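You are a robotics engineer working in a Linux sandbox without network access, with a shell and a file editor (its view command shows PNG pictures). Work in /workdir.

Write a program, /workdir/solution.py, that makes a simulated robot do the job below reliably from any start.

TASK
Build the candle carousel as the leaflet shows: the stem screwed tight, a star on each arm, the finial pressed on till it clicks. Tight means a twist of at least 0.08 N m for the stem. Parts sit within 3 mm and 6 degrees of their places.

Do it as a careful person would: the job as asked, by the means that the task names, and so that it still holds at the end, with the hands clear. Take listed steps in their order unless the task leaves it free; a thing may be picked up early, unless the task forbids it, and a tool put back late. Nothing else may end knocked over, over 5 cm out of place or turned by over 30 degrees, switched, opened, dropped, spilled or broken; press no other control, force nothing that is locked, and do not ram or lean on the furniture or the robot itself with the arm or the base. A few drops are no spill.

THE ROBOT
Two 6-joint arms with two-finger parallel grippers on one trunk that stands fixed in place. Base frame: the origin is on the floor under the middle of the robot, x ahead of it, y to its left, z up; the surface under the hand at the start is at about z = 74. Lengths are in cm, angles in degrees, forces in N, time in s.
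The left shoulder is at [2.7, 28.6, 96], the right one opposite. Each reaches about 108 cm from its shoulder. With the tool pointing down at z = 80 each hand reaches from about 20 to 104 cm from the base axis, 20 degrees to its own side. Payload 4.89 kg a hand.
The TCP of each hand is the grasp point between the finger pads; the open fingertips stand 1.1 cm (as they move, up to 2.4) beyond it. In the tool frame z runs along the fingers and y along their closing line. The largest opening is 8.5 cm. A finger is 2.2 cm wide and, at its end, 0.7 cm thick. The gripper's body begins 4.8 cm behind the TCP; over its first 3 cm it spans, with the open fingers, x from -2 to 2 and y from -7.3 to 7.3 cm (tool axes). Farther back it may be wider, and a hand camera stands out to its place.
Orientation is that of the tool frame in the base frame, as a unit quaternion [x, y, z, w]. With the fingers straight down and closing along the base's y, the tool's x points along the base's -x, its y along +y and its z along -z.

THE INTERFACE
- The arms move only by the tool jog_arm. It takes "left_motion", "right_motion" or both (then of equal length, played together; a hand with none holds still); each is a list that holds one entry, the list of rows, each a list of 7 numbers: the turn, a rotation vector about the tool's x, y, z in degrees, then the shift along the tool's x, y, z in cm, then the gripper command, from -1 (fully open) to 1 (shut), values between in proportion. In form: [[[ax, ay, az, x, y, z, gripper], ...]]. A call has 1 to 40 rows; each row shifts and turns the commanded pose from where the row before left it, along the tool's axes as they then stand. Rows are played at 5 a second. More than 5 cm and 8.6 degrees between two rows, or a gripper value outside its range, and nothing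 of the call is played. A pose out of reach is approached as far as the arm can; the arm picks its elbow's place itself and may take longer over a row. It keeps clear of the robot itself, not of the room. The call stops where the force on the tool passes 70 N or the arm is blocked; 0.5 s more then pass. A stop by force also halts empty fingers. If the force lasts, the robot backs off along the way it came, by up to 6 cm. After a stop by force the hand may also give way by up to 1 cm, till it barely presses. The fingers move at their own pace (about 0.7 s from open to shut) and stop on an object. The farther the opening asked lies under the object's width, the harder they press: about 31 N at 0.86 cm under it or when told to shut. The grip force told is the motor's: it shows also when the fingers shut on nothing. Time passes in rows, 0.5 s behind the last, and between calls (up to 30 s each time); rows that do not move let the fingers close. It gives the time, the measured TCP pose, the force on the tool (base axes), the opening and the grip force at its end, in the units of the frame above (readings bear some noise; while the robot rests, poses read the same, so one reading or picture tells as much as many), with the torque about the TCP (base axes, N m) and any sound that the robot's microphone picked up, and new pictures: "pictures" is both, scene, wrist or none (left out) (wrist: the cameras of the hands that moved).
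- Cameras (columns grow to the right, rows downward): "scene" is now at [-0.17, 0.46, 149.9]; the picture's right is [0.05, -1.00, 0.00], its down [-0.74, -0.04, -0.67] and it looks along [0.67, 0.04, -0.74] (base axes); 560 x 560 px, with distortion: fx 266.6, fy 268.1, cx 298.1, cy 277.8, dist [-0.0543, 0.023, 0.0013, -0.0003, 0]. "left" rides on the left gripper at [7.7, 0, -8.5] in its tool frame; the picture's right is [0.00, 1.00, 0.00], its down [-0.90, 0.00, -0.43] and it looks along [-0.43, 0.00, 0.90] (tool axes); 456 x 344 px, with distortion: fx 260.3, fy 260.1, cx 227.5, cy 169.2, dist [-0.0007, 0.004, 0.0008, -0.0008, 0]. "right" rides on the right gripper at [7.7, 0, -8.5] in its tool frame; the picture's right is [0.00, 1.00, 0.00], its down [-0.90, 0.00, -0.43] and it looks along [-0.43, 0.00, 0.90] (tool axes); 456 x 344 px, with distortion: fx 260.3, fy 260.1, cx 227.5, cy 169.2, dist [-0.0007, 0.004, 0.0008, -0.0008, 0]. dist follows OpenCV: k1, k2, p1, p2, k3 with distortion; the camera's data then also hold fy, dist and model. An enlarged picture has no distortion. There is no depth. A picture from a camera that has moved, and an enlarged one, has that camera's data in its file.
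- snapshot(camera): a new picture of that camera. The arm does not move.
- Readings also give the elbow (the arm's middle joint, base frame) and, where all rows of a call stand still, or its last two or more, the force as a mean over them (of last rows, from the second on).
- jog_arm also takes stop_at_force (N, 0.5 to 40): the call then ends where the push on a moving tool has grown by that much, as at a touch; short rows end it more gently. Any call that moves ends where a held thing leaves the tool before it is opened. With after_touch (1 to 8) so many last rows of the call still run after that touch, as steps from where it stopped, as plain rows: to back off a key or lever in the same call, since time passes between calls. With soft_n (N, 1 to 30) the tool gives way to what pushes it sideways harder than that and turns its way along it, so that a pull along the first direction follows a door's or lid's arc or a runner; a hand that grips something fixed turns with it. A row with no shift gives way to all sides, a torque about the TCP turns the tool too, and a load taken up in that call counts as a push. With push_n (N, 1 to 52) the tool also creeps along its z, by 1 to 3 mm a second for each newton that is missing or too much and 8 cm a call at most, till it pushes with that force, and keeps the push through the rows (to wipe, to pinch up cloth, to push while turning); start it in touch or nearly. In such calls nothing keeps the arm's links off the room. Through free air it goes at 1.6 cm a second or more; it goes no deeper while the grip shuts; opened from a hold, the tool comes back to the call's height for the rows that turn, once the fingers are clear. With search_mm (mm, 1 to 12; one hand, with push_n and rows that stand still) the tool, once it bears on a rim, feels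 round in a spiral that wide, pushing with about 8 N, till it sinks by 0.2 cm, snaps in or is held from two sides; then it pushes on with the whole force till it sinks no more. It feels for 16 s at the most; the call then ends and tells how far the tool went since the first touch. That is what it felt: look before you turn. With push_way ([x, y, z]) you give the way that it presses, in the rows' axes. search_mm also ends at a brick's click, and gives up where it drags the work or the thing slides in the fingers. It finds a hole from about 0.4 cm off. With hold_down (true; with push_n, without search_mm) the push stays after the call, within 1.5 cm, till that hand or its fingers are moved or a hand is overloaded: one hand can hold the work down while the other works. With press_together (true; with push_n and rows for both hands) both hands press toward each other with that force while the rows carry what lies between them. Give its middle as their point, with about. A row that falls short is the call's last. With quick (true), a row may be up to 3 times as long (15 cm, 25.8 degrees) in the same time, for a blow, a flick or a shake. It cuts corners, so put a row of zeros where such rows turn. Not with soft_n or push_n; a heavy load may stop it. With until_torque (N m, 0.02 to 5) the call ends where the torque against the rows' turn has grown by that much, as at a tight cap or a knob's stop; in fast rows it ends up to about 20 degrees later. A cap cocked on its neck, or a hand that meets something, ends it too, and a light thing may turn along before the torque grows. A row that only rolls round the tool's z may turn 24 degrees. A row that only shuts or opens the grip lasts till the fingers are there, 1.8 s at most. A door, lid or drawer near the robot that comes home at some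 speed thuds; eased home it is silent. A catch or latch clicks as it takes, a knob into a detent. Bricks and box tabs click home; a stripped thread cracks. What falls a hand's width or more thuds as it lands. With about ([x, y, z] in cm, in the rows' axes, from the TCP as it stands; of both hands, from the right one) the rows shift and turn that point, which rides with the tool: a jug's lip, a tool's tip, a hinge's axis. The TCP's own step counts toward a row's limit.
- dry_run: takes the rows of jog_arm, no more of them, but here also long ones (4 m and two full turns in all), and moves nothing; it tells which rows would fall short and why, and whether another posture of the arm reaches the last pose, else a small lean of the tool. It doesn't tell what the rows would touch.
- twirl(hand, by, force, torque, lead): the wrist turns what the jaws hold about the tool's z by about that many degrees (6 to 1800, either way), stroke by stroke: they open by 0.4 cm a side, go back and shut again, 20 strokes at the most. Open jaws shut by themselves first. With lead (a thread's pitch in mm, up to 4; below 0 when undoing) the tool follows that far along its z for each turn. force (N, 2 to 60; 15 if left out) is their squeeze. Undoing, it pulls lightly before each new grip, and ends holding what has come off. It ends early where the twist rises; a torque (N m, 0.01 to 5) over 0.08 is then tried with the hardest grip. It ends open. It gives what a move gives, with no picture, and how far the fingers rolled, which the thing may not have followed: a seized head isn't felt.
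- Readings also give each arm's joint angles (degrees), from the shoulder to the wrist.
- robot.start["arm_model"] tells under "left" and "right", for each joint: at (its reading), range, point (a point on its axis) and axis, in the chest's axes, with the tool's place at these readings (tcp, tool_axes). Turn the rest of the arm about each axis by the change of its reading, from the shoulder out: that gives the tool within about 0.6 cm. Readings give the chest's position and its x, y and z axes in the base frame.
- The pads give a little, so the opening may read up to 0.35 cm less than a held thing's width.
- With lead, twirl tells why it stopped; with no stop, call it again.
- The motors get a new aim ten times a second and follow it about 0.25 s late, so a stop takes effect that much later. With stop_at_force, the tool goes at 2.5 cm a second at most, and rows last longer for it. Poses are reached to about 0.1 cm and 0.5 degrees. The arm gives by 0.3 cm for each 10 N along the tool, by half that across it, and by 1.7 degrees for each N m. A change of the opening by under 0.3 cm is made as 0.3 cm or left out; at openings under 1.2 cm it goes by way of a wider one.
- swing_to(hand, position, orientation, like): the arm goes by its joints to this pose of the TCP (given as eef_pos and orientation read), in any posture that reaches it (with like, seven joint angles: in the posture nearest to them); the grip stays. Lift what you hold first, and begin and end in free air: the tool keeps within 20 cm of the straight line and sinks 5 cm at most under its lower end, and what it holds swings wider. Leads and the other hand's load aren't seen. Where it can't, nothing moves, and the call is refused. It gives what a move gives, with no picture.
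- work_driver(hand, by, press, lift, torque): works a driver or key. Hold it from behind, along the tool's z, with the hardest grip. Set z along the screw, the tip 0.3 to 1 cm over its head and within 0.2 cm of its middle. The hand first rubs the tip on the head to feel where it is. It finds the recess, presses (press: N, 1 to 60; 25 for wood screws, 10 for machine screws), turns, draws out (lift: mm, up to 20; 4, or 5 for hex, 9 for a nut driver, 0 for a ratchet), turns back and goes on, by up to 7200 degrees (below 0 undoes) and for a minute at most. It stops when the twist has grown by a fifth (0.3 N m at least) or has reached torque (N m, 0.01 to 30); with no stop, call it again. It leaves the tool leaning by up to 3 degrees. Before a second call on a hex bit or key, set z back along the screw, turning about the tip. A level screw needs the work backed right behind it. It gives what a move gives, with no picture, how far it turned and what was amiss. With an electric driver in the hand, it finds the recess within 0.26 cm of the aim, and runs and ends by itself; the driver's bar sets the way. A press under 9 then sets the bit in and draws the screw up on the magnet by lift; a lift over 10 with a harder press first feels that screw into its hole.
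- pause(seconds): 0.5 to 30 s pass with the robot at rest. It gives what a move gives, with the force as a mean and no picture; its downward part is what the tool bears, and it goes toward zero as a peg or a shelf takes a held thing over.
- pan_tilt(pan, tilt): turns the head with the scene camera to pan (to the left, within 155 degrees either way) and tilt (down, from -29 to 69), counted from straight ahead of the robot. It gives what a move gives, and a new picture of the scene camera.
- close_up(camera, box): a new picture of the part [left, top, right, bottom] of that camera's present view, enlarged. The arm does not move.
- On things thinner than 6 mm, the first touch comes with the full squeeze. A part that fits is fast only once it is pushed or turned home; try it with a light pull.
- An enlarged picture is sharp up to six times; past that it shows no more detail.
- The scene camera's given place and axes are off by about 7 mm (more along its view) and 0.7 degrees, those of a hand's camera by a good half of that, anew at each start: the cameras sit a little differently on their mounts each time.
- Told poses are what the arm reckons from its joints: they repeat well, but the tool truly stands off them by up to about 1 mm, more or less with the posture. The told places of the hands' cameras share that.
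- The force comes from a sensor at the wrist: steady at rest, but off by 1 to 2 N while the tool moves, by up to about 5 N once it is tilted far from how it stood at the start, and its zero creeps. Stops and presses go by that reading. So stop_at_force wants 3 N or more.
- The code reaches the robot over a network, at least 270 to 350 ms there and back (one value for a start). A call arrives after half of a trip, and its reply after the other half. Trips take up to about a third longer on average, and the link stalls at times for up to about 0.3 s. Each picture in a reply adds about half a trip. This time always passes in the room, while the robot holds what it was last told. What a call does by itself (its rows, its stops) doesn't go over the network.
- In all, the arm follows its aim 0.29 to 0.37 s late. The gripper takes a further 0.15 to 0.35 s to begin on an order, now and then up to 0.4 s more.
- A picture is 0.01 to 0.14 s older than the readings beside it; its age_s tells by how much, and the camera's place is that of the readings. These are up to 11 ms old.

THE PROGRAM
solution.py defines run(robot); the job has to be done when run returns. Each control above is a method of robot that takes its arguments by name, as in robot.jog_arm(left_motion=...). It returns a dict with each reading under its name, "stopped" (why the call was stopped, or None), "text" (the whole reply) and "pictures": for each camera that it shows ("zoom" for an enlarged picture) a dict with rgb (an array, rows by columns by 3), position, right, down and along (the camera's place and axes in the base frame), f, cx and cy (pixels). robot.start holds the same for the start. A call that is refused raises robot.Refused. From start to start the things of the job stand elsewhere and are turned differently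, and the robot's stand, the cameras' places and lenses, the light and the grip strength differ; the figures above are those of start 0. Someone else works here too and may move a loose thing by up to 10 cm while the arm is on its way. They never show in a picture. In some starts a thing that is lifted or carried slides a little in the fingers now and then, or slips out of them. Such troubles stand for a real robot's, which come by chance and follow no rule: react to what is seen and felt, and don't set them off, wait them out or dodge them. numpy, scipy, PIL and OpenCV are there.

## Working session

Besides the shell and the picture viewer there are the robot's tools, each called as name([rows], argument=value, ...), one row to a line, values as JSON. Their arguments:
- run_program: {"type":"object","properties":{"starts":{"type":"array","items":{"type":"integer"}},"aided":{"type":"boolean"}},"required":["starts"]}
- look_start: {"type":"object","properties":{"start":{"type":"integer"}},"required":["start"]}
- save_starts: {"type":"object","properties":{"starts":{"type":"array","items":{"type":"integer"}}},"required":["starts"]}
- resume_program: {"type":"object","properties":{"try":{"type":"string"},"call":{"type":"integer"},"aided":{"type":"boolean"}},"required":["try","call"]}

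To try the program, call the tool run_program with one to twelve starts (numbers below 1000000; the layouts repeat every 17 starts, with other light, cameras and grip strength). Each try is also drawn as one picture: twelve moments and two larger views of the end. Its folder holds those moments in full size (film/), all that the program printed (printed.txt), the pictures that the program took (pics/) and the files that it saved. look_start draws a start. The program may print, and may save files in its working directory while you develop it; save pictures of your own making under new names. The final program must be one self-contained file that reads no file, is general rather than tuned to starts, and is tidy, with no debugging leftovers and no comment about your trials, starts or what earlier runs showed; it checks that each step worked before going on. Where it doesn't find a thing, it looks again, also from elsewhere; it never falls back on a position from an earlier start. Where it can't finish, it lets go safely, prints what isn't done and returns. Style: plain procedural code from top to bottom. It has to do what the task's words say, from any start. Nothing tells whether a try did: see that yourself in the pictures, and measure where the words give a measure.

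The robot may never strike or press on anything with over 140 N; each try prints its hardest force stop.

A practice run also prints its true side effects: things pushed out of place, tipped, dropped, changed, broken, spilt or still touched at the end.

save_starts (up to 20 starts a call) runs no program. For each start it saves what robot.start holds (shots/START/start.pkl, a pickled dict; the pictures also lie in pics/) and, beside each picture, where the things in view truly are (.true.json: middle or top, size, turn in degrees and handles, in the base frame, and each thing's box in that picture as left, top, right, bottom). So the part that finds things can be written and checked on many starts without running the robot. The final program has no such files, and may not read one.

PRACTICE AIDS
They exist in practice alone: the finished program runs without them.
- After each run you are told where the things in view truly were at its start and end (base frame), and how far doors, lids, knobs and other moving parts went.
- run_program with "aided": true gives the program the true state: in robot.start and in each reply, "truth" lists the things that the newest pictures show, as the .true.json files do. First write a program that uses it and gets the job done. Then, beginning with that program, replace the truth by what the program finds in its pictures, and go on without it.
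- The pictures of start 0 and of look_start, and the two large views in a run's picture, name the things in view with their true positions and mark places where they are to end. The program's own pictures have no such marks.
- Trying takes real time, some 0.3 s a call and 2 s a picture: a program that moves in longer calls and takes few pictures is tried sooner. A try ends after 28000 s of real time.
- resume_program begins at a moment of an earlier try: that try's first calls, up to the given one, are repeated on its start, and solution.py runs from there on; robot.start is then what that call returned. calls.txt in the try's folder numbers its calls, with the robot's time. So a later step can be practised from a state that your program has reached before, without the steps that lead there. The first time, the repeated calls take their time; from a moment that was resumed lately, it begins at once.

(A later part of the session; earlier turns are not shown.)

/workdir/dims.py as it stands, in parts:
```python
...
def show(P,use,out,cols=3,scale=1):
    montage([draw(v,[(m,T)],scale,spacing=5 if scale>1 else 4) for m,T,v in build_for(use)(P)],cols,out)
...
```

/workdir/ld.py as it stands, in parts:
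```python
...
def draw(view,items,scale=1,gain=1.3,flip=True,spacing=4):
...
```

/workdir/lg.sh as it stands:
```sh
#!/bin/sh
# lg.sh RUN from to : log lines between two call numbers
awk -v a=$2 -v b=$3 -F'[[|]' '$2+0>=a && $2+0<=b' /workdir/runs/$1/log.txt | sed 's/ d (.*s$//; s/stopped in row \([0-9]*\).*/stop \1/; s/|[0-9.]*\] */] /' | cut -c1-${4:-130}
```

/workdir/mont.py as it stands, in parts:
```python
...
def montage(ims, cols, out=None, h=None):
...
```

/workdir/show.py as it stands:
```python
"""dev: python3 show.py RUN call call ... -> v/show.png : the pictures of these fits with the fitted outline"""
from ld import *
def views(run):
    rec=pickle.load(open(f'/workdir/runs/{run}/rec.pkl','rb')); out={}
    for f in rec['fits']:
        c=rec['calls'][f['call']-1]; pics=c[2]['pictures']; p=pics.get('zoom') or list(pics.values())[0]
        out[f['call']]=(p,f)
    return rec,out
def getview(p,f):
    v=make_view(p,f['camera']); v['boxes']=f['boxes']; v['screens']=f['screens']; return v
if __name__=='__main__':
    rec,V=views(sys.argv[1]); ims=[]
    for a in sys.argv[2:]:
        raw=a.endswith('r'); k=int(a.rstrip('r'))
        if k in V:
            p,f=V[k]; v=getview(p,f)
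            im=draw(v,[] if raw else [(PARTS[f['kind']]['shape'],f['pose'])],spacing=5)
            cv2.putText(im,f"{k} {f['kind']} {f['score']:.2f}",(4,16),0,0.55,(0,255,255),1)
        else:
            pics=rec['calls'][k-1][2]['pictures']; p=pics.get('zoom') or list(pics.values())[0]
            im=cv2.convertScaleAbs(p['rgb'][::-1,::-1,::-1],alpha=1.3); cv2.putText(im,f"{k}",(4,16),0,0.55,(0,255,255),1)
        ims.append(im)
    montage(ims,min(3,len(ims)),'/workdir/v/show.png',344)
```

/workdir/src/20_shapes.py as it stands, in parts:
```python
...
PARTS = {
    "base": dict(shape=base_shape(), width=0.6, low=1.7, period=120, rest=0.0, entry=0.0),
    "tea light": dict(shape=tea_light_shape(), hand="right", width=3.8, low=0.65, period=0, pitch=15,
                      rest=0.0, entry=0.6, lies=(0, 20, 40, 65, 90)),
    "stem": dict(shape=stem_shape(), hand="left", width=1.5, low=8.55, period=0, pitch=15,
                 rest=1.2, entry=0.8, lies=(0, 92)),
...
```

run_program(starts=[63,64,65,66,67,68], aided=true)

```text
start 63: the program ran to its end; ended at 1698 s after 732 calls; force stops 1, the hardest at 70 N; side effects: none; picture: runs/028_start63/film.png
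truly, at the start (base frame, cm): carousel base middle [89.8, -5.4, 75.3], turned -65.0 degrees; red tea light middle [82.3, -20.0, 74.7], turned 159.0 degrees; red tea light middle [76.6, -26.8, 74.7], turned -174.0 degrees; red tea light middle [76.8, -37.3, 74.7], turned -148.0 degrees; three-armed crown middle [82.7, 23.8, 76.1], turned -91.0 degrees; star charm middle [91.5, -21.2, 78.9], turned -169.0 degrees; star charm middle [92.8, -28.1, 78.9], turned -169.0 degrees; star charm middle [94.2, -34.9, 78.9], turned -169.0 degrees; fan wheel middle [84.4, 35.7, 76.4], turned -91.0 degrees; stem middle [84.1, 13.7, 82.7], turned 179.0 degrees; finial middle [88.9, -42.7, 75.3], turned -155.0 degrees; peg board middle [84.3, 24.7, 75.4], turned -91.0 degrees
truly, at the end (base frame, cm): carousel base middle [71.5, 1.5, 75.3], turned -71.0 degrees; red tea light middle [70.7, -2.8, 75.6], turned -172.0 degrees; red tea light middle [75.6, 2.8, 75.6], turned -155.0 degrees; red tea light middle [68.1, 4.3, 75.6], turned -148.0 degrees; three-armed crown middle [70.0, 1.0, 86.5], turned -71.0 degrees; star charm middle [64.1, -5.6, 74.8], turned -125.0 degrees; star charm middle [65.4, -0.7, 84.5], turned -161.0 degrees; star charm middle [72.9, 7.8, 84.5], turned 78.0 degrees; fan wheel middle [84.4, 35.7, 76.4], turned -91.0 degrees; stem middle [71.5, 1.5, 83.2], turned 168.0 degrees; finial middle [88.9, -42.7, 75.3], turned -155.0 degrees; star stand middle [67.9, -16.6, 77.6], turned -102.0 degrees; peg board middle [84.3, 24.7, 75.4], turned -91.0 degrees
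t=122.0 Setback: the tea light was not where the fingers came down.
t=699.9 Setback: the right hand did not get where it was sent.
t=1055.4 Setback: the star was not found.
t=1198.8 Setback: the star was not found.
t=1354.8 Setback: the star was not found.
t=1529.1 Setback: the star was not found.
t=1683.4 Setback: the star was not found.
t=1683.4 GAVE UP star
t=1689.7 Not done: the fan, the finial
real 2885s

start 64: the program ran to its end; ended at 1638 s after 709 calls; force stops 0; side effects: none; picture: runs/028_start64/film.png
truly, at the start (base frame, cm): carousel base middle [86.5, -4.1, 75.3], turned -69.0 degrees; red tea light middle [71.8, -10.0, 74.7], turned -161.0 degrees; red tea light middle [78.2, -27.3, 74.7], turned 143.0 degrees; red tea light middle [82.1, -35.6, 74.7], turned 158.0 degrees; three-armed crown middle [89.2, 24.1, 76.1], turned -101.0 degrees; star charm middle [94.1, -26.3, 78.9], turned -175.0 degrees; star charm middle [94.8, -33.2, 78.9], turned -175.0 degrees; star charm middle [95.4, -40.2, 78.9], turned -175.0 degrees; fan wheel middle [93.1, 35.5, 76.4], turned -101.0 degrees; stem middle [88.8, 14.0, 82.7], turned 169.0 degrees; finial middle [84.9, -45.5, 75.3], turned 152.0 degrees
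truly, at the end (base frame, cm): carousel base middle [71.8, 0.8, 75.3], turned -73.0 degrees; red tea light middle [70.8, -3.5, 75.6], turned 170.0 degrees; red tea light middle [68.6, 3.8, 75.6], turned 145.0 degrees; red tea light middle [76.0, 2.1, 75.6], turned 175.0 degrees; three-armed crown middle [70.3, 0.4, 86.5], turned -74.0 degrees; star charm middle [65.6, -1.0, 84.5], turned -162.0 degrees; star charm middle [111.4, -40.7, 74.8], turned -84.0 degrees; star charm middle [73.5, 7.2, 84.5], turned 77.0 degrees; fan wheel middle [93.1, 35.5, 76.4], turned -101.0 degrees; stem middle [71.8, 0.8, 83.2], turned 158.0 degrees; finial middle [84.9, -45.5, 75.3], turned 152.0 degrees; peg board middle [91.0, 24.7, 75.4], turned -101.0 degrees; star stand middle [94.9, -33.2, 77.6], turned -85.0 degrees
t=845.0 Setback: no grip on the star is in reach.
t=1055.2 Setback: no grip on the star is in reach.
t=1271.3 Setback: no grip on the star is in reach.
t=1363.6 Setback: the star was not found.
t=1530.2 Setback: the star was not found.
t=1620.6 Setback: the star was not found.
t=1620.6 GAVE UP star
t=1630.5 Not done: the fan, the finial
real 2702s

start 65: the program ran to its end; ended at 1337 s after 624 calls; force stops 0; side effects: none; picture: runs/028_start65/film.png
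truly, at the start (base frame, cm): carousel base middle [89.6, -7.6, 75.3], turned -100.0 degrees; red tea light middle [76.2, -20.1, 74.7], turned 174.0 degrees; red tea light middle [86.8, -25.5, 74.7], turned 166.0 degrees; red tea light middle [88.4, -32.3, 74.7], turned 164.0 degrees; three-armed crown middle [76.8, 23.3, 76.1], turned -113.0 degrees; star charm middle [97.1, -27.9, 78.9], turned 177.0 degrees; star charm middle [96.7, -34.9, 78.9], turned 177.0 degrees; star charm middle [96.3, -41.9, 78.9], turned 177.0 degrees; fan wheel middle [83.0, 33.7, 76.4], turned -113.0 degrees; stem middle [74.3, 13.5, 82.7], turned 157.0 degrees; finial middle [74.6, -36.9, 75.3], turned -153.0 degrees; star stand middle [96.9, -34.9, 77.6], turned -93.0 degrees; peg board middle [78.6, 23.6, 75.4], turned -113.0 degrees
truly, at the end (base frame, cm): carousel base middle [71.3, -2.2, 75.3], turned -115.0 degrees; red tea light middle [75.3, -4.1, 75.6], turned -167.0 degrees; red tea light middle [71.0, 2.1, 75.6], turned -144.0 degrees; red tea light middle [67.6, -4.7, 75.6], turned -176.0 degrees; three-armed crown middle [69.9, -1.5, 86.5], turned -115.0 degrees; star charm middle [65.4, 0.5, 84.4], turned 155.0 degrees; star charm middle [94.2, -33.2, 75.2], turned -174.0 degrees; star charm middle [76.8, 1.5, 84.6], turned 33.0 degrees; fan wheel middle [83.0, 33.7, 76.4], turned -113.0 degrees; stem middle [71.3, -2.2, 83.2], turned 146.0 degrees; finial middle [74.6, -36.9, 75.3], turned -153.0 degrees; peg board middle [78.6, 23.6, 75.4], turned -113.0 degrees; star stand middle [96.9, -34.9, 77.6], turned -93.0 degrees
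t=683.9 Setback: no grip on the star is in reach.
t=826.3 Setback: no grip on the star is in reach.
t=922.7 Setback: no grip on the star is in reach.
t=1020.6 Setback: no grip on the star is in reach.
t=1117.0 Setback: no grip on the star is in reach.
t=1218.2 Setback: no grip on the star is in reach.
t=1320.2 Setback: no grip on the star is in reach.
t=1320.2 GAVE UP star
t=1329.8 Not done: the fan, the finial
real 2235s

start 66: the program ran to its end; ended at 973 s after 396 calls; force stops 0; side effects: none; picture: runs/028_start66/film.png
truly, at the start (base frame, cm): carousel base middle [86.7, -7.3, 75.3], turned -73.0 degrees; red tea light middle [76.5, -20.2, 74.7], turned -170.0 degrees; red tea light middle [80.1, -28.0, 74.7], turned 171.0 degrees; red tea light middle [72.5, -33.7, 74.7], turned 157.0 degrees; three-armed crown middle [82.7, 18.8, 76.1], turned -103.0 degrees; star charm middle [92.3, -24.0, 78.9], turned 180.0 degrees; star charm middle [92.3, -31.0, 78.9], turned 180.0 degrees; star charm middle [92.3, -38.0, 78.9], turned 180.0 degrees; fan wheel middle [87.0, 30.2, 76.4], turned -103.0 degrees; stem middle [82.0, 8.7, 82.7], turned 167.0 degrees; finial middle [88.2, -46.0, 75.3], turned -157.0 degrees; peg board middle [84.5, 19.5, 75.4], turned -103.0 degrees
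truly, at the end (base frame, cm): carousel base middle [71.1, -2.1, 75.3], turned -73.0 degrees; red tea light middle [68.0, 1.0, 75.6], turned -169.0 degrees; red tea light middle [75.3, -0.9, 75.6], turned -172.0 degrees; red tea light middle [70.2, -6.4, 75.6], turned -174.0 degrees; three-armed crown middle [69.7, -2.6, 86.5], turned -72.0 degrees; star charm middle [76.1, -6.5, 84.7], turned -41.0 degrees; star charm middle [64.9, -4.1, 84.7], turned -162.0 degrees; star charm middle [72.6, 4.4, 84.7], turned 80.0 degrees; fan wheel middle [87.0, 30.2, 76.4], turned -103.0 degrees; stem middle [71.1, -2.1, 83.2], turned 154.0 degrees; finial middle [88.2, -46.0, 75.3], turned -157.0 degrees; peg board middle [84.5, 19.5, 75.4], turned -103.0 degrees; star stand middle [92.6, -31.0, 77.6], turned -90.0 degrees
t=736.0 Setback: the star can't be made out in the fingers.
t=781.7 Setback: the star can't be made out in the fingers.
t=826.0 Setback: the star can't be made out in the fingers.
t=965.5 Not done: the fan, the finial
real 1670s

start 67: the program ran to its end; ended at 2615 s after 1093 calls; force stops 0; side effects: none; picture: runs/028_start67/film.png
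truly, at the start (base frame, cm): carousel base middle [91.0, -9.3, 75.3], turned -92.0 degrees; red tea light middle [75.4, -11.8, 74.7], turned -145.0 degrees; red tea light middle [80.5, -27.6, 74.7], turned 171.0 degrees; red tea light middle [83.9, -21.3, 74.7], turned 163.0 degrees; three-armed crown middle [83.6, 22.4, 76.1], turned -119.0 degrees; star charm middle [98.4, -24.3, 78.9], turned 167.0 degrees; star charm middle [96.7, -31.1, 78.9], turned 167.0 degrees; star charm middle [95.1, -37.9, 78.9], turned 167.0 degrees; fan wheel middle [90.8, 32.1, 76.4], turned -119.0 degrees; stem middle [80.2, 12.9, 82.7], turned 151.0 degrees; finial middle [97.8, -45.8, 75.3], turned -160.0 degrees; peg board middle [85.5, 22.5, 75.4], turned -119.0 degrees; star stand middle [96.9, -31.2, 77.6], turned -103.0 degrees
truly, at the end (base frame, cm): carousel base middle [71.2, -2.0, 75.3], turned -93.0 degrees; red tea light middle [68.8, -5.7, 75.6], turned -132.0 degrees; red tea light middle [75.6, -2.2, 75.6], turned -161.0 degrees; red tea light middle [69.1, 1.9, 75.6], turned 145.0 degrees; three-armed crown middle [69.6, -1.9, 86.5], turned -92.0 degrees; star charm middle [64.7, -1.8, 84.4], turned 176.0 degrees; star charm middle [93.8, -28.7, 75.5], turned 105.0 degrees; star charm middle [74.7, 3.5, 84.6], turned 59.0 degrees; fan wheel middle [90.8, 32.1, 76.4], turned -119.0 degrees; stem middle [71.2, -2.0, 83.2], turned 148.0 degrees; finial middle [97.8, -45.8, 75.3], turned -160.0 degrees; peg board middle [85.5, 22.5, 75.4], turned -119.0 degrees; star stand middle [96.9, -31.2, 77.6], turned -103.0 degrees
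t=869.5 Setback: no grip on the star is in reach.
t=1007.2 Setback: the star was not found.
t=1199.0 Setback: the star was not found.
t=1333.7 Setback: the star was not found.
t=1454.4 Setback: the star was not found.
t=1599.8 Setback: no grip on the star is in reach.
t=1599.8 GAVE UP star
t=1821.3 Setback: the star was not found.
t=2002.0 Setback: the star was not found.
t=2061.1 Setback: no grip on the star is in reach.
t=2260.1 Setback: the star was not found.
t=2418.6 Setback: no grip on the star is in reach.
t=2591.9 Setback: the star was not found.
t=2591.9 GAVE UP star
t=2605.8 Not done: the fan, the finial
real 4180s

start 68: the program ran to its end; ended at 1490 s after 743 calls; force stops 0; side effects: none; picture: runs/028_start68/film.png
truly, at the start (base frame, cm): carousel base middle [92.1, -2.8, 75.3], turned -89.0 degrees; red tea light middle [74.1, -16.7, 74.7], turned 152.0 degrees; red tea light middle [79.8, -24.3, 74.7], turned -152.0 degrees; red tea light middle [72.0, -29.3, 74.7], turned 176.0 degrees; three-armed crown middle [80.8, 22.2, 76.1], turned -93.0 degrees; star charm middle [92.9, -17.5, 78.9], turned -175.0 degrees; star charm middle [93.5, -24.5, 78.9], turned -175.0 degrees; star charm middle [94.0, -31.5, 78.9], turned -175.0 degrees; fan wheel middle [83.1, 34.1, 76.4], turned -93.0 degrees; stem middle [81.9, 12.2, 82.7], turned 177.0 degrees; peg board middle [82.5, 23.1, 75.4], turned -93.0 degrees
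truly, at the end (base frame, cm): carousel base middle [71.3, -1.9, 75.3], turned -89.0 degrees; red tea light middle [69.0, 1.9, 75.6], turned 122.0 degrees; red tea light middle [69.2, -5.7, 75.6], turned -136.0 degrees; red tea light middle [75.7, -1.9, 75.6], turned -169.0 degrees; three-armed crown middle [69.7, -1.9, 86.5], turned -89.0 degrees; star charm middle [88.9, -13.6, 75.1], turned -142.0 degrees; star charm middle [90.2, -24.8, 75.5], turned -175.0 degrees; star charm middle [90.9, -28.0, 75.2], turned -171.0 degrees; fan wheel middle [83.1, 34.1, 76.4], turned -93.0 degrees; stem middle [71.3, -1.9, 83.2], turned 163.0 degrees; finial middle [78.0, -40.1, 75.3], turned 167.0 degrees; peg board middle [82.5, 23.1, 75.4], turned -93.0 degrees; star stand middle [93.0, -21.3, 77.6], turned -86.0 degrees
t=31.0 Setback: the base was not where the fingers came down.
t=442.1 Setback: the star was not where the fingers came down.
t=471.9 Setback: no grip on the star is in reach.
t=541.7 Setback: the star was not where the fingers came down.
t=575.4 Setback: no grip on the star is in reach.
t=575.4 GAVE UP star
t=630.3 Setback: no grip on the star is in reach.
t=647.6 Setback: the right hand did not get where it was sent.
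t=672.5 Setback: no grip on the star is in reach.
t=770.4 Setback: no grip on the star is in reach.
t=866.6 Setback: no grip on the star is in reach.
t=866.6 GAVE UP star
t=966.2 Setback: no grip on the star is in reach.
t=1066.8 Setback: no grip on the star is in reach.
t=1167.4 Setback: no grip on the star is in reach.
t=1270.1 Setback: no grip on the star is in reach.
t=1372.5 Setback: no grip on the star is in reach.
t=1474.6 Setback: no grip on the star is in reach.
t=1474.6 GAVE UP star
t=1482.0 Not done: the fan, the finial
real 2372s
```

```bash
cd /workdir && ls runs | tail -8 && for s in 63 64 65 66 67 68; do echo "== $s"; grep -E "FORCED|left the tool|PRINT|drag_clear|lay_out|any_grip|\] search_place (\(|None)" runs/028_start$s/log.txt | sed 's/|[0-9.]*\] */] /' | cut -c1-150 | head -34; done
```

```text
026_start61
026_start62
028_start63
028_start64
028_start65
028_start66
028_start67
028_start68
== 63
[71] PRINT Setback: the tea light was not where the fingers came down.
[84] search_place (77.60 -26.81 74.00) yaw 24.0 tilt 0.4 right
[175] jog_arm l (73.51 2.93 92.80) F (0.9 -0.2 -0.3) gap 0.0 stopped in row 33 (left hand): the held thing left the tool; the commanded pose is now th
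[177] PRINT Setback: the crown slipped out of the fingers.
[189] search_place (73.73 3.86 75.77) yaw 72.6 tilt 15.6 left
[222] FORCED DROP star travel 3 (89.71 -32.87 85.66) yaw 173.8 tilt 166.4
[224] PRINT Setback: the star slipped out of the fingers.
[237] search_place (85.30 -30.47 74.57) yaw -56.7 tilt 70.9 right
[286] FORCED DROP star travel 2 (85.39 -25.02 85.59) yaw -176.8 tilt 164.9
[288] PRINT Setback: the star slipped out of the fingers.
[299] search_place (93.48 -29.45 75.70) yaw 100.2 tilt 75.6 right
[299] any_grip star att (2 -12 -9 -34) w 1.2 at (2.17 0.57 0.21)
[300] PRINT Setback: the right hand did not get where it was sent.
[313] search_place (93.25 -29.56 75.72) yaw 141.1 tilt 71.4 right
[313] any_grip star att (2 -12 -10 -39) w 1.2 at (2.27 0.01 0.38)
[328] search_place (70.20 -22.30 75.73) yaw -146.8 tilt 77.2 right
[328] lay_out (70.20 -22.30 75.73) yaw -146.8 tilt 77.2
[376] FORCED DROP star travel 2 (66.50 -9.72 85.65) yaw -153.3 tilt 161.8
[378] PRINT Setback: the star slipped out of the fingers.
[387] search_place None right
[393] search_place None right
[399] search_place None right
[401] search_place None right
[403] search_place None right
[405] search_place None right
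[448] PRINT Setback: the star was not found.
[456] search_place None right
[462] search_place None right
[464] search_place None right
[466] search_place None right
[468] search_place None right
[470] search_place None right
[513] PRINT Setback: the star was not found.
[521] search_place None right
== 64
[156] FORCED DROP star travel 3 (90.33 -36.52 85.59) yaw -169.4 tilt 165.9
[158] PRINT Setback: the star slipped out of the fingers.
[169] search_place (93.55 -32.23 75.69) yaw -159.1 tilt 77.9 right
[219] FORCED DROP star travel 3 (85.69 -21.93 85.58) yaw -171.9 tilt 165.0
[221] PRINT Setback: the star slipped out of the fingers.
[232] search_place (85.93 -25.61 74.96) yaw -22.6 tilt 91.7 right
[324] search_place (99.86 -36.87 74.60) yaw -136.4 tilt 87.8 right
[324] any_grip none
[334] search_place (100.93 -37.32 74.91) yaw -33.7 tilt 104.7 right
[334] drag_clear (99.86 -36.87 74.60) yaw -136.4 tilt 87.8 -> (100.93 -37.32 74.91) yaw -33.7 tilt 104.7
[334] lay_out (100.93 -37.32 74.91) yaw -33.7 tilt 104.7
[334] any_grip none
[344] search_place (102.27 -38.36 74.97) yaw -68.8 tilt 91.7 right
[344] drag_clear (100.93 -37.32 74.91) yaw -33.7 tilt 104.7 -> (102.27 -38.36 74.97) yaw -68.8 tilt 91.7
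[344] lay_out (102.27 -38.36 74.97) yaw -68.8 tilt 91.7
[344] any_grip none
[353] search_place (102.28 -38.38 74.96) yaw -60.4 tilt 91.7 right
[353] drag_clear (102.27 -38.36 74.97) yaw -68.8 tilt 91.7 -> (102.28 -38.38 74.96) yaw -60.4 tilt 91.7
[353] lay_out (102.28 -38.38 74.96) yaw -60.4 tilt 91.7
[353] PRINT Setback: no grip on the star is in reach.
[408] search_place (102.25 -38.35 74.99) yaw -54.8 tilt 91.6 right
[408] any_grip none
[418] search_place (106.24 -38.34 74.97) yaw -82.3 tilt 91.8 right
[418] drag_clear (102.25 -38.35 74.99) yaw -54.8 tilt 91.6 -> (106.24 -38.34 74.97) yaw -82.3 tilt 91.8
[418] lay_out (106.24 -38.34 74.97) yaw -82.3 tilt 91.8
[418] any_grip none
[428] search_place (106.10 -38.80 74.96) yaw -75.2 tilt 91.9 right
[428] drag_clear (106.24 -38.34 74.97) yaw -82.3 tilt 91.8 -> (106.10 -38.80 74.96) yaw -75.2 tilt 91.9
[428] lay_out (106.10 -38.80 74.96) yaw -75.2 tilt 91.9
[428] any_grip none
[438] search_place (105.53 -39.18 74.93) yaw -62.3 tilt 91.9 right
[438] drag_clear (106.10 -38.80 74.96) yaw -75.2 tilt 91.9 -> (105.53 -39.18 74.93) yaw -62.3 tilt 91.9
[438] lay_out (105.53 -39.18 74.93) yaw -62.3 tilt 91.9
[438] PRINT Setback: no grip on the star is in reach.
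== 65
[162] FORCED DROP star move 4 (96.27 -41.90 85.66) yaw -173.3 tilt 169.8
[164] PRINT Setback: the star slipped out of the fingers.
[179] FORCED DROP star travel 1 (92.72 -39.36 86.15) yaw 169.7 tilt 170.7
[181] PRINT Setback: the star slipped out of the fingers.
[194] search_place (90.37 -50.52 74.60) yaw -72.7 tilt 71.0 right
[252] FORCED DROP star travel 3 (89.48 -30.38 85.69) yaw -165.7 tilt 165.8
[254] PRINT Setback: the star slipped out of the fingers.
[265] search_place (95.47 -32.67 75.65) yaw -173.4 tilt 57.9 right
[265] any_grip none
[265] drag_clear (95.47 -32.67 75.65) yaw -173.4 tilt 57.9 -> (95.47 -32.67 75.65) yaw -173.4 tilt 57.9
[265] lay_out (95.47 -32.67 75.65) yaw -173.4 tilt 57.9
[265] any_grip none
[265] drag_clear (95.47 -32.67 75.65) yaw -173.4 tilt 57.9 -> (95.47 -32.67 75.65) yaw -173.4 tilt 57.9
[265] lay_out (95.47 -32.67 75.65) yaw -173.4 tilt 57.9
[265] any_grip none
[265] drag_clear (95.47 -32.67 75.65) yaw -173.4 tilt 57.9 -> (95.47 -32.67 75.65) yaw -173.4 tilt 57.9
[265] lay_out (95.47 -32.67 75.65) yaw -173.4 tilt 57.9
[265] PRINT Setback: no grip on the star is in reach.
[342] search_place (95.43 -32.70 75.75) yaw -173.9 tilt 57.5 right
[342] any_grip none
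[342] drag_clear (95.43 -32.70 75.75) yaw -173.9 tilt 57.5 -> (95.43 -32.70 75.75) yaw -173.9 tilt 57.5
[342] lay_out (95.43 -32.70 75.75) yaw -173.9 tilt 57.5
[342] any_grip none
[342] drag_clear (95.43 -32.70 75.75) yaw -173.9 tilt 57.5 -> (95.43 -32.70 75.75) yaw -173.9 tilt 57.5
[342] lay_out (95.43 -32.70 75.75) yaw -173.9 tilt 57.5
[342] any_grip none
[342] drag_clear (95.43 -32.70 75.75) yaw -173.9 tilt 57.5 -> (95.43 -32.70 75.75) yaw -173.9 tilt 57.5
[342] lay_out (95.43 -32.70 75.75) yaw -173.9 tilt 57.5
[342] PRINT Setback: no grip on the star is in reach.
[397] search_place (95.45 -32.67 75.76) yaw -173.6 tilt 57.5 right
[397] any_grip none
[397] drag_clear (95.45 -32.67 75.76) yaw -173.6 tilt 57.5 -> (95.45 -32.67 75.76) yaw -173.6 tilt 57.5
[397] lay_out (95.45 -32.67 75.76) yaw -173.6 tilt 57.5
[397] any_grip none
== 66
[166] FORCED DROP star travel 2 (88.24 -35.80 85.71) yaw 174.4 tilt 166.1
[168] PRINT Setback: the star slipped out of the fingers.
[181] search_place (84.75 -36.93 75.03) yaw -9.9 tilt 92.5 right
[214] FORCED DROP star travel 4 (83.20 -24.95 85.75) yaw -175.3 tilt 165.2
[216] PRINT Setback: the star slipped out of the fingers.
[227] search_place (83.68 -28.36 75.03) yaw 4.0 tilt 92.4 right
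[280] FORCED DROP star travel 3 (87.98 -22.86 85.79) yaw -168.7 tilt 166.4
[282] PRINT Setback: the star slipped out of the fingers.
[295] search_place (85.42 -18.43 75.12) yaw -38.2 tilt 91.6 right
[311] PRINT Setback: the star can't be made out in the fingers.
[323] PRINT Setback: the star can't be made out in the fingers.
[333] PRINT Setback: the star can't be made out in the fingers.
[393] PRINT Not done: the fan, the finial
== 67
[171] FORCED DROP star move 5 (94.98 -37.97 85.63) yaw -173.7 tilt 165.0
[173] PRINT Setback: the star slipped out of the fingers.
[188] FORCED DROP star travel 2 (91.04 -34.68 86.14) yaw 172.1 tilt 166.3
[190] PRINT Setback: the star slipped out of the fingers.
[203] search_place (88.17 -40.23 74.92) yaw 115.0 tilt 92.6 right
[203] any_grip star att (2 -31 -34 -43) w 1.2 at (-2.04 0.02 -0.51)
[219] search_place (70.24 -22.16 74.92) yaw 107.0 tilt 92.6 right
[219] lay_out (70.24 -22.16 74.92) yaw 107.0 tilt 92.6
[254] FORCED DROP star travel 3 (88.27 -25.67 85.72) yaw -171.4 tilt 165.2
[256] PRINT Setback: the star slipped out of the fingers.
[267] search_place None right
[269] search_place None right
[272] search_place None left
[274] search_place None left
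[276] search_place None left
[279] search_place None right
[351] search_place None right
[353] search_place None right
[359] search_place (95.15 -28.71 75.75) yaw 104.7 tilt 74.8 right
[359] any_grip none
[359] drag_clear (95.15 -28.71 75.75) yaw 104.7 tilt 74.8 -> (95.15 -28.71 75.75) yaw 104.7 tilt 74.8
[359] lay_out (95.15 -28.71 75.75) yaw 104.7 tilt 74.8
[359] any_grip none
[359] drag_clear (95.15 -28.71 75.75) yaw 104.7 tilt 74.8 -> (95.15 -28.71 75.75) yaw 104.7 tilt 74.8
[359] lay_out (95.15 -28.71 75.75) yaw 104.7 tilt 74.8
[359] any_grip none
[359] drag_clear (95.15 -28.71 75.75) yaw 104.7 tilt 74.8 -> (95.15 -28.71 75.75) yaw 104.7 tilt 74.8
[359] lay_out (95.15 -28.71 75.75) yaw 104.7 tilt 74.8
[359] PRINT Setback: no grip on the star is in reach.
[414] search_place None right
[420] search_place None right
[423] search_place None left
[423] PRINT Setback: the star was not found.
[479] search_place None right
== 68
[20] PRINT Setback: the base was not where the fingers came down.
[170] FORCED DROP star travel 4 (89.59 -29.46 85.63) yaw -164.6 tilt 166.8
[172] PRINT Setback: the star slipped out of the fingers.
[185] search_place (93.30 -30.43 75.79) yaw -175.3 tilt 62.1 right
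[185] any_grip star att (-2 -45 2 2) w 1.2 at (2.52 -0.08 -0.02)
[192] PRINT Setback: the star was not where the fingers came down.
[205] search_place (93.33 -29.21 75.77) yaw -170.6 tilt 56.4 right
[205] any_grip none
[205] drag_clear (93.33 -29.21 75.77) yaw -170.6 tilt 56.4 -> (93.33 -29.21 75.77) yaw -170.6 tilt 56.4
[205] lay_out (93.33 -29.21 75.77) yaw -170.6 tilt 56.4
[205] any_grip none
[205] drag_clear (93.33 -29.21 75.77) yaw -170.6 tilt 56.4 -> (93.33 -29.21 75.77) yaw -170.6 tilt 56.4
[205] lay_out (93.33 -29.21 75.77) yaw -170.6 tilt 56.4
[205] any_grip none
[205] drag_clear (93.33 -29.21 75.77) yaw -170.6 tilt 56.4 -> (93.33 -29.21 75.77) yaw -170.6 tilt 56.4
[205] lay_out (93.33 -29.21 75.77) yaw -170.6 tilt 56.4
[205] PRINT Setback: no grip on the star is in reach.
[218] FORCED DROP star travel 2 (90.00 -22.56 85.66) yaw -159.7 tilt 166.3
[220] PRINT Setback: the star slipped out of the fingers.
[233] search_place (93.50 -29.47 75.74) yaw -174.0 tilt 56.8 right
[233] any_grip star att (-4 -43 13 14) w 1.2 at (2.57 0.21 0.22)
[236] PRINT Setback: the star was not where the fingers came down.
[243] search_place None right
[249] search_place (93.66 -29.01 75.75) yaw -169.8 tilt 56.3 right
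[249] any_grip none
[249] drag_clear (93.66 -29.01 75.75) yaw -169.8 tilt 56.3 -> (93.66 -29.01 75.75) yaw -169.8 tilt 56.3
[249] lay_out (93.66 -29.01 75.75) yaw -169.8 tilt 56.3
[249] any_grip none
[249] drag_clear (93.66 -29.01 75.75) yaw -169.8 tilt 56.3 -> (93.66 -29.01 75.75) yaw -169.8 tilt 56.3
[249] lay_out (93.66 -29.01 75.75) yaw -169.8 tilt 56.3
[249] any_grip none
[249] drag_clear (93.66 -29.01 75.75) yaw -169.8 tilt 56.3 -> (93.66 -29.01 75.75) yaw -169.8 tilt 56.3
[249] lay_out (93.66 -29.01 75.75) yaw -169.8 tilt 56.3
[249] PRINT Setback: no grip on the star is in reach.
```

```bash
cd /workdir && cat t_nat.py; python3 t_nat.py 2>&1 | tail -60; ./lg.sh 028_start63 286 330 170
```

```text
import re,glob
for f in sorted(glob.glob('runs/*/log.txt')):
    L=open(f).read().split('\n')
    for i,l in enumerate(L):
        if 'slipped out' not in l: continue
        prev=L[max(0,i-5):i]
        if any('FORCED' in p for p in prev): continue
        j=[p for p in prev if 'jog_arm' in p and 'gap 0' in p]
        g=[p for p in L[:i] if re.search(r'set_fingers 0.0 -> [1-9]',p)]
        t=lambda s: float(s.split('|')[1].split(']')[0])
        try: print(f.split('/')[1],l.split('the ')[1][:6],f"dt {t(j[0])-t(g[-1]):.0f}",re.search(r'\([^)]*\)',j[0]).group(0),re.search(r'row \d+',j[0]).group(0))
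        except Exception: print(f.split('/')[1],l.split('the ')[1][:6],'?')
015_start11 star s dt 6 (78.52 -15.76 93.91) row 17
015_start6 star s dt 6 (80.74 -7.30 95.75) row 14
015_start9 stem s dt 2 (95.04 11.05 88.63) row 5
016_start6 stem s dt 4 (76.09 3.07 89.83) row 6
018_start4 tea li dt 52 (66.59 0.76 82.78) row 2
018_start4 fan sl dt 2 (85.41 32.74 81.58) row 6
018_start4 finial dt 8 (76.22 -15.95 83.68) row 28
018_start7 crown  dt 2 (91.64 23.63 80.92) row 6
018_start8 star s dt 2 (95.46 -36.62 85.73) row 6
019_start26 crown  dt 6 (82.19 10.61 80.82) row 12
019_start26 crown  dt 2 (84.27 12.73 78.81) row 4
019_start28 star s dt 13 (83.74 -18.38 85.61) row 36
019_start28 star s dt 9 (75.92 -19.00 84.25) row 25
020_start4 star s dt 6 (86.74 -24.89 85.68) row 6
020_start4 star s dt 473 (64.70 -1.56 96.73) row 11
020_start4 fan sl dt 6 (79.45 18.26 81.60) row 13
020_start5 star s dt 2 (63.36 7.18 80.29) row 3
020_start8 finial dt 8 (75.92 -17.22 79.78) row 23
020_start8 finial dt 5 (79.19 -14.22 81.14) row 7
021_start1 stem s dt 10 (69.07 -0.90 85.54) row 37
021_start1 stem s dt 7 (68.86 -0.98 82.95) row 24
021_start1 stem s dt 5 (68.63 -0.21 84.34) row 11
021_start11 star s dt 7 (80.27 -21.88 85.61) row 12
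021_start13 star s dt 15 (79.36 -12.29 85.58) row 6
021_start14 star s dt 11 (81.95 -16.25 80.95) row 39
021_start15 base s ?
021_start6 stem s dt 10 (71.59 3.08 83.24) row 32
021_start6 stem s dt 15 (68.53 1.06 85.00) row 12
021_start6 stem s dt 10 (70.18 2.90 83.96) row 34
022_start1 stem s dt 13 (67.28 1.22 88.83) row 3
022_start2 stem s dt 8 (71.97 -5.74 85.56) row 25
022_start2 stem s dt 20 (65.05 -3.17 87.62) row 7
022_start2 stem s dt 2 (60.00 -11.62 78.49) row 4
022_start7 stem s dt 31 (69.48 -2.76 84.85) row 28
022_start8 stem s dt 14 (69.32 -0.08 86.78) row 7
024_start34 base s ?
024_start34 finial dt 5 (76.36 -27.22 78.51) row 11
024_start36 tea li dt 8 (68.71 1.70 81.15) row 25
024_start36 finial dt 8 (73.02 -15.53 82.84) row 24
024_start39 crown  dt 2 (77.01 20.65 80.90) row 6
024_start41 star s dt 2 (94.14 -35.49 85.58) row 6
024_start41 finial dt 4 (84.38 -33.21 78.69) row 9
025_start48 base s ?
025_start54 star s dt 4 (88.78 -40.50 85.61) row 4
026_start56 star s dt 4 (87.41 -31.30 77.76) row 10
026_start57 star s dt 2 (94.36 -35.69 85.30) row 5
028_start63 crown  dt 10 (73.51 2.93 92.80) row 33
[286] set_fingers 0.0 -> 0.0 F(0.5 0.2 0.0)
[286] FORCED DROP star travel 2 (85.39 -25.02 85.59) yaw -176.8 tilt 164.9
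[287] set_fingers 2.2 -> 2.2 F(0.5 0.5 0.2)
[288] PRINT Setback: the star slipped out of the fingers.
[293] changed_places (91.6 -27.6) (100.0 -50.8) (78.8 8.8) (101.2 -23.6) (89.6 -50.0)
[293] survey sta(94.0 -34.9) sta(92.8 -28.0) sta(91.6 -21.1) bas(71.6 -2.0) fan(84.0 35.6) fin(88.8 -42.8)
[295] recognise star 0.52 (93.31 -29.45 75.87) yaw 103.2 tilt 75.9
[295] recognise star 0.46 (93.29 -29.45 75.88) yaw 102.8 tilt 76.1
[297] recognise star 0.46 (93.58 -29.49 75.56) yaw 105.9 tilt 74.3
[297] recognise star 0.44 (93.57 -29.49 75.58) yaw 105.9 tilt 74.1
[299] recognise star 0.50 (93.51 -29.44 75.67) yaw 100.5 tilt 75.6
[299] recognise star 0.49 (93.49 -29.46 75.71) yaw 100.4 tilt 75.5
[299] search_place star 0.46 (93.57 -29.49 75.56) yaw 105.2 tilt 74.4
[299] search_place star 0.50 (93.51 -29.44 75.67) yaw 100.5 tilt 75.5
[299] search_place (93.48 -29.45 75.70) yaw 100.2 tilt 75.6 right
[299] is_seated star False d (28.25 -24.94 -10.12) tilt 75.6 dyaw -103.0
[299] choose_grasp star none
[299] choose_hand None
[299] any_grip star att (2 -12 -9 -34) w 1.2 at (2.17 0.57 0.21)
[299] choose_grasp star att (1 17 11 -32) lean 55
[300] jog_arm r (93.14 -29.19 82.64) F (0.8 1.0 0.9) gap 2.74 stop 15
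[300] PRINT Setback: the right hand did not get where it was sent.
[301] jog_arm r (70.10 -29.08 109.02) F (0.7 0.5 -0.5) gap 8.51  ['stops so far: 1, the hardest at 70 N']
[302] jog_arm l (70.02 28.97 109.02) F (0.5 -0.1 -0.2) gap 8.51  ['stops so far: 1, the hardest at 70 N']
[303] jog_arm r (70.02 -29.00 109.01) F (0.2 -0.4 -0.4) gap 8.51  ['stops so far: 1, the hardest at 70 N']
[305] changed_places (91.2 -28.0) (94.8 -30.8) (99.6 -24.0) (100.4 -32.4) (95.6 -42.0)
[305] survey sta(94.0 -34.9) sta(92.8 -28.0) sta(91.6 -21.1) bas(71.6 -2.0) fan(84.4 36.0) fin(88.8 -42.8)
[306] jog_arm r (91.76 -28.28 86.75) F (-1.2 0.3 0.0) gap 8.51  ['stops so far: 1, the hardest at 70 N']
[307] sight star 0.08 (92.16 -27.77 80.30) yaw -80.8 tilt 0.4
[308] jog_arm r (88.61 -28.06 84.08) F (0.0 0.2 0.3) gap 8.51  ['stops so far: 1, the hardest at 70 N']
[309] recognise star 0.44 (93.35 -29.57 75.64) yaw 140.8 tilt 70.6
[309] recognise star 0.38 (93.32 -29.57 75.69) yaw 140.5 tilt 70.6
[310] jog_arm r (91.85 -28.48 83.58) F (-0.1 0.8 0.4) gap 8.51  ['stops so far: 1, the hardest at 70 N']
[311] recognise star 0.51 (93.18 -29.53 75.78) yaw 140.5 tilt 72.6
[311] recognise star 0.48 (93.18 -29.54 75.80) yaw 139.4 tilt 72.3
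[312] jog_arm r (90.27 -31.03 86.11) F (0.5 -0.1 -0.1) gap 8.51  ['stops so far: 1, the hardest at 70 N']
[313] recognise star 0.49 (93.31 -29.51 75.62) yaw 139.7 tilt 72.7
[313] recognise star 0.49 (93.31 -29.51 75.62) yaw 139.5 tilt 72.8
[313] search_place star 0.51 (93.18 -29.54 75.79) yaw 139.7 tilt 72.5
[313] search_place star 0.49 (93.31 -29.51 75.62) yaw 139.7 tilt 72.7
[313] search_place (93.25 -29.56 75.72) yaw 141.1 tilt 71.4 right
[313] is_seated star False d (28.01 -25.04 -10.09) tilt 71.4 dyaw -62.1
[313] choose_grasp star none
[313] choose_hand None
[313] any_grip star att (2 -12 -10 -39) w 1.2 at (2.27 0.01 0.38)
[313] choose_grasp star att (1 13 10 -37) lean 55
[314] jog_arm r (92.95 -29.33 80.14) F (1.5 1.9 0.1) gap 2.74  ['stops so far: 1, the hardest at 70 N']
[315] jog_arm r (92.94 -29.31 78.02) F (0.1 1.1 0.7) gap 2.7  ['stops so far: 1, the hardest at 70 N']
[316] sight star 0.50 (92.93 -29.84 75.74) yaw 140.4 tilt 71.4
[317] jog_arm r (92.64 -29.65 78.07) F (-0.1 1.8 0.6) gap 2.74  ['stops so far: 1, the hardest at 70 N']
[317] home_in miss (0.004 0.048 -0.060)
[318] jog_arm r (92.64 -29.61 78.10) F (0.3 2.1 1.5) gap 1.44  ['stops so far: 1, the hardest at 70 N']
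[318] set_fingers 0.0 -> 1.44 F(0.3 2.1 1.5)
[319] jog_arm r (70.10 -22.08 78.51) F (1.8 -0.3 1.6) gap 1.37  ['stops so far: 1, the hardest at 70 N']
[320] jog_arm r (70.09 -22.09 78.45) F (1.0 0.7 0.8) gap 1.37 stop 3
[321] jog_arm r (70.11 -22.11 78.48) F (0.2 0.6 0.6) gap 2.43  ['stops so far: 1, the hardest at 70 N']
[321] set_fingers 2.4 -> 2.43 F(0.2 0.6 0.6)
[322] jog_arm r (70.10 -22.09 83.60) F (-0.3 1.1 0.3) gap 2.43  ['stops so far: 1, the hardest at 70 N']
[323] jog_arm r (67.40 -22.29 84.05) F (0.3 0.4 0.1) gap 8.47  ['stops so far: 1, the hardest at 70 N']
[324] recognise star 0.45 (70.09 -22.38 75.94) yaw -152.6 tilt 73.9
[324] recognise star 0.45 (70.06 -22.31 75.81) yaw -143.6 tilt 78.5
[325] jog_arm r (69.98 -22.38 81.37) F (-0.2 0.4 0.5) gap 8.47  ['stops so far: 1, the hardest at 70 N']
[326] recognise star 0.51 (70.06 -22.23 75.99) yaw -146.6 tilt 77.3
[326] recognise star 0.50 (70.06 -22.23 75.99) yaw -146.6 tilt 77.3
[327] jog_arm r (69.91 -21.98 81.43) F (0.3 -0.1 -0.3) gap 8.47  ['stops so far: 1, the hardest at 70 N']
[328] recognise star 0.51 (70.21 -22.28 75.71) yaw -141.4 tilt 78.9
[328] recognise star 0.50 (70.21 -22.28 75.71) yaw -141.9 tilt 78.8
[328] search_place star 0.51 (70.06 -22.23 75.99) yaw -146.5 tilt 77.4
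[328] search_place star 0.51 (70.21 -22.28 75.71) yaw -141.5 tilt 78.9
[328] search_place (70.20 -22.30 75.73) yaw -146.8 tilt 77.2 right
[328] lay_out (70.20 -22.30 75.73) yaw -146.8 tilt 77.2
[328] choose_grasp star att (1 20 11 -28) lean 55
[328] choose_hand right
[329] jog_arm r (72.03 -23.32 79.97) F (0.5 -0.8 -0.5) gap 2.81  ['stops so far: 1, the hardest at 70 N']
[330] jog_arm r (72.02 -23.31 77.79) F (0.6 -1.1 0.1) gap 2.81  ['stops so far: 1, the hardest at 70 N']
```

```bash
cd /workdir && cat > t_m.py <<'EOF'
"""dev: python3 t_m.py RUN:call RUN:call ... -> v/show.png"""
from show import *
ims=[]; cache={}
for a in sys.argv[1:]:
    run,k=a.split(':'); raw=k.endswith('r'); k=int(k.rstrip('r'))
    if '_' not in run: run=run.split('/')[0]+'_start'+run.split('/')[1]
    if run not in cache: cache={run:views(run)}
    rec,V=cache[run]
    if k in V:
        p,f=V[k]; im=draw(getview(p,f),[] if raw else [(PARTS[f['kind']]['shape'],f['pose'])],spacing=5)
        cv2.putText(im,f"{run[-2:]}:{k} {f['kind']} {f['score']:.2f}",(4,16),0,0.55,(0,255,255),1)
    else:
        pics=rec['calls'][k-1][2]['pictures']; p=pics.get('zoom') or list(pics.values())[0]
        im=cv2.convertScaleAbs(p['rgb'][::-1,::-1,::-1],alpha=1.3); cv2.putText(im,f"{run[-2:]}:{k}",(4,16),0,0.55,(0,255,255),1)
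    ims.append(im)
montage(ims,min(3,len(ims)),'/workdir/v/show.png',344)
EOF
python3 t_m.py 028/63:295 028/63:309 028/63:316 028/63:324 028/65:261 028/65:265 028/67:355 028/68:181 028/68:205
```

```text
(no output)
```

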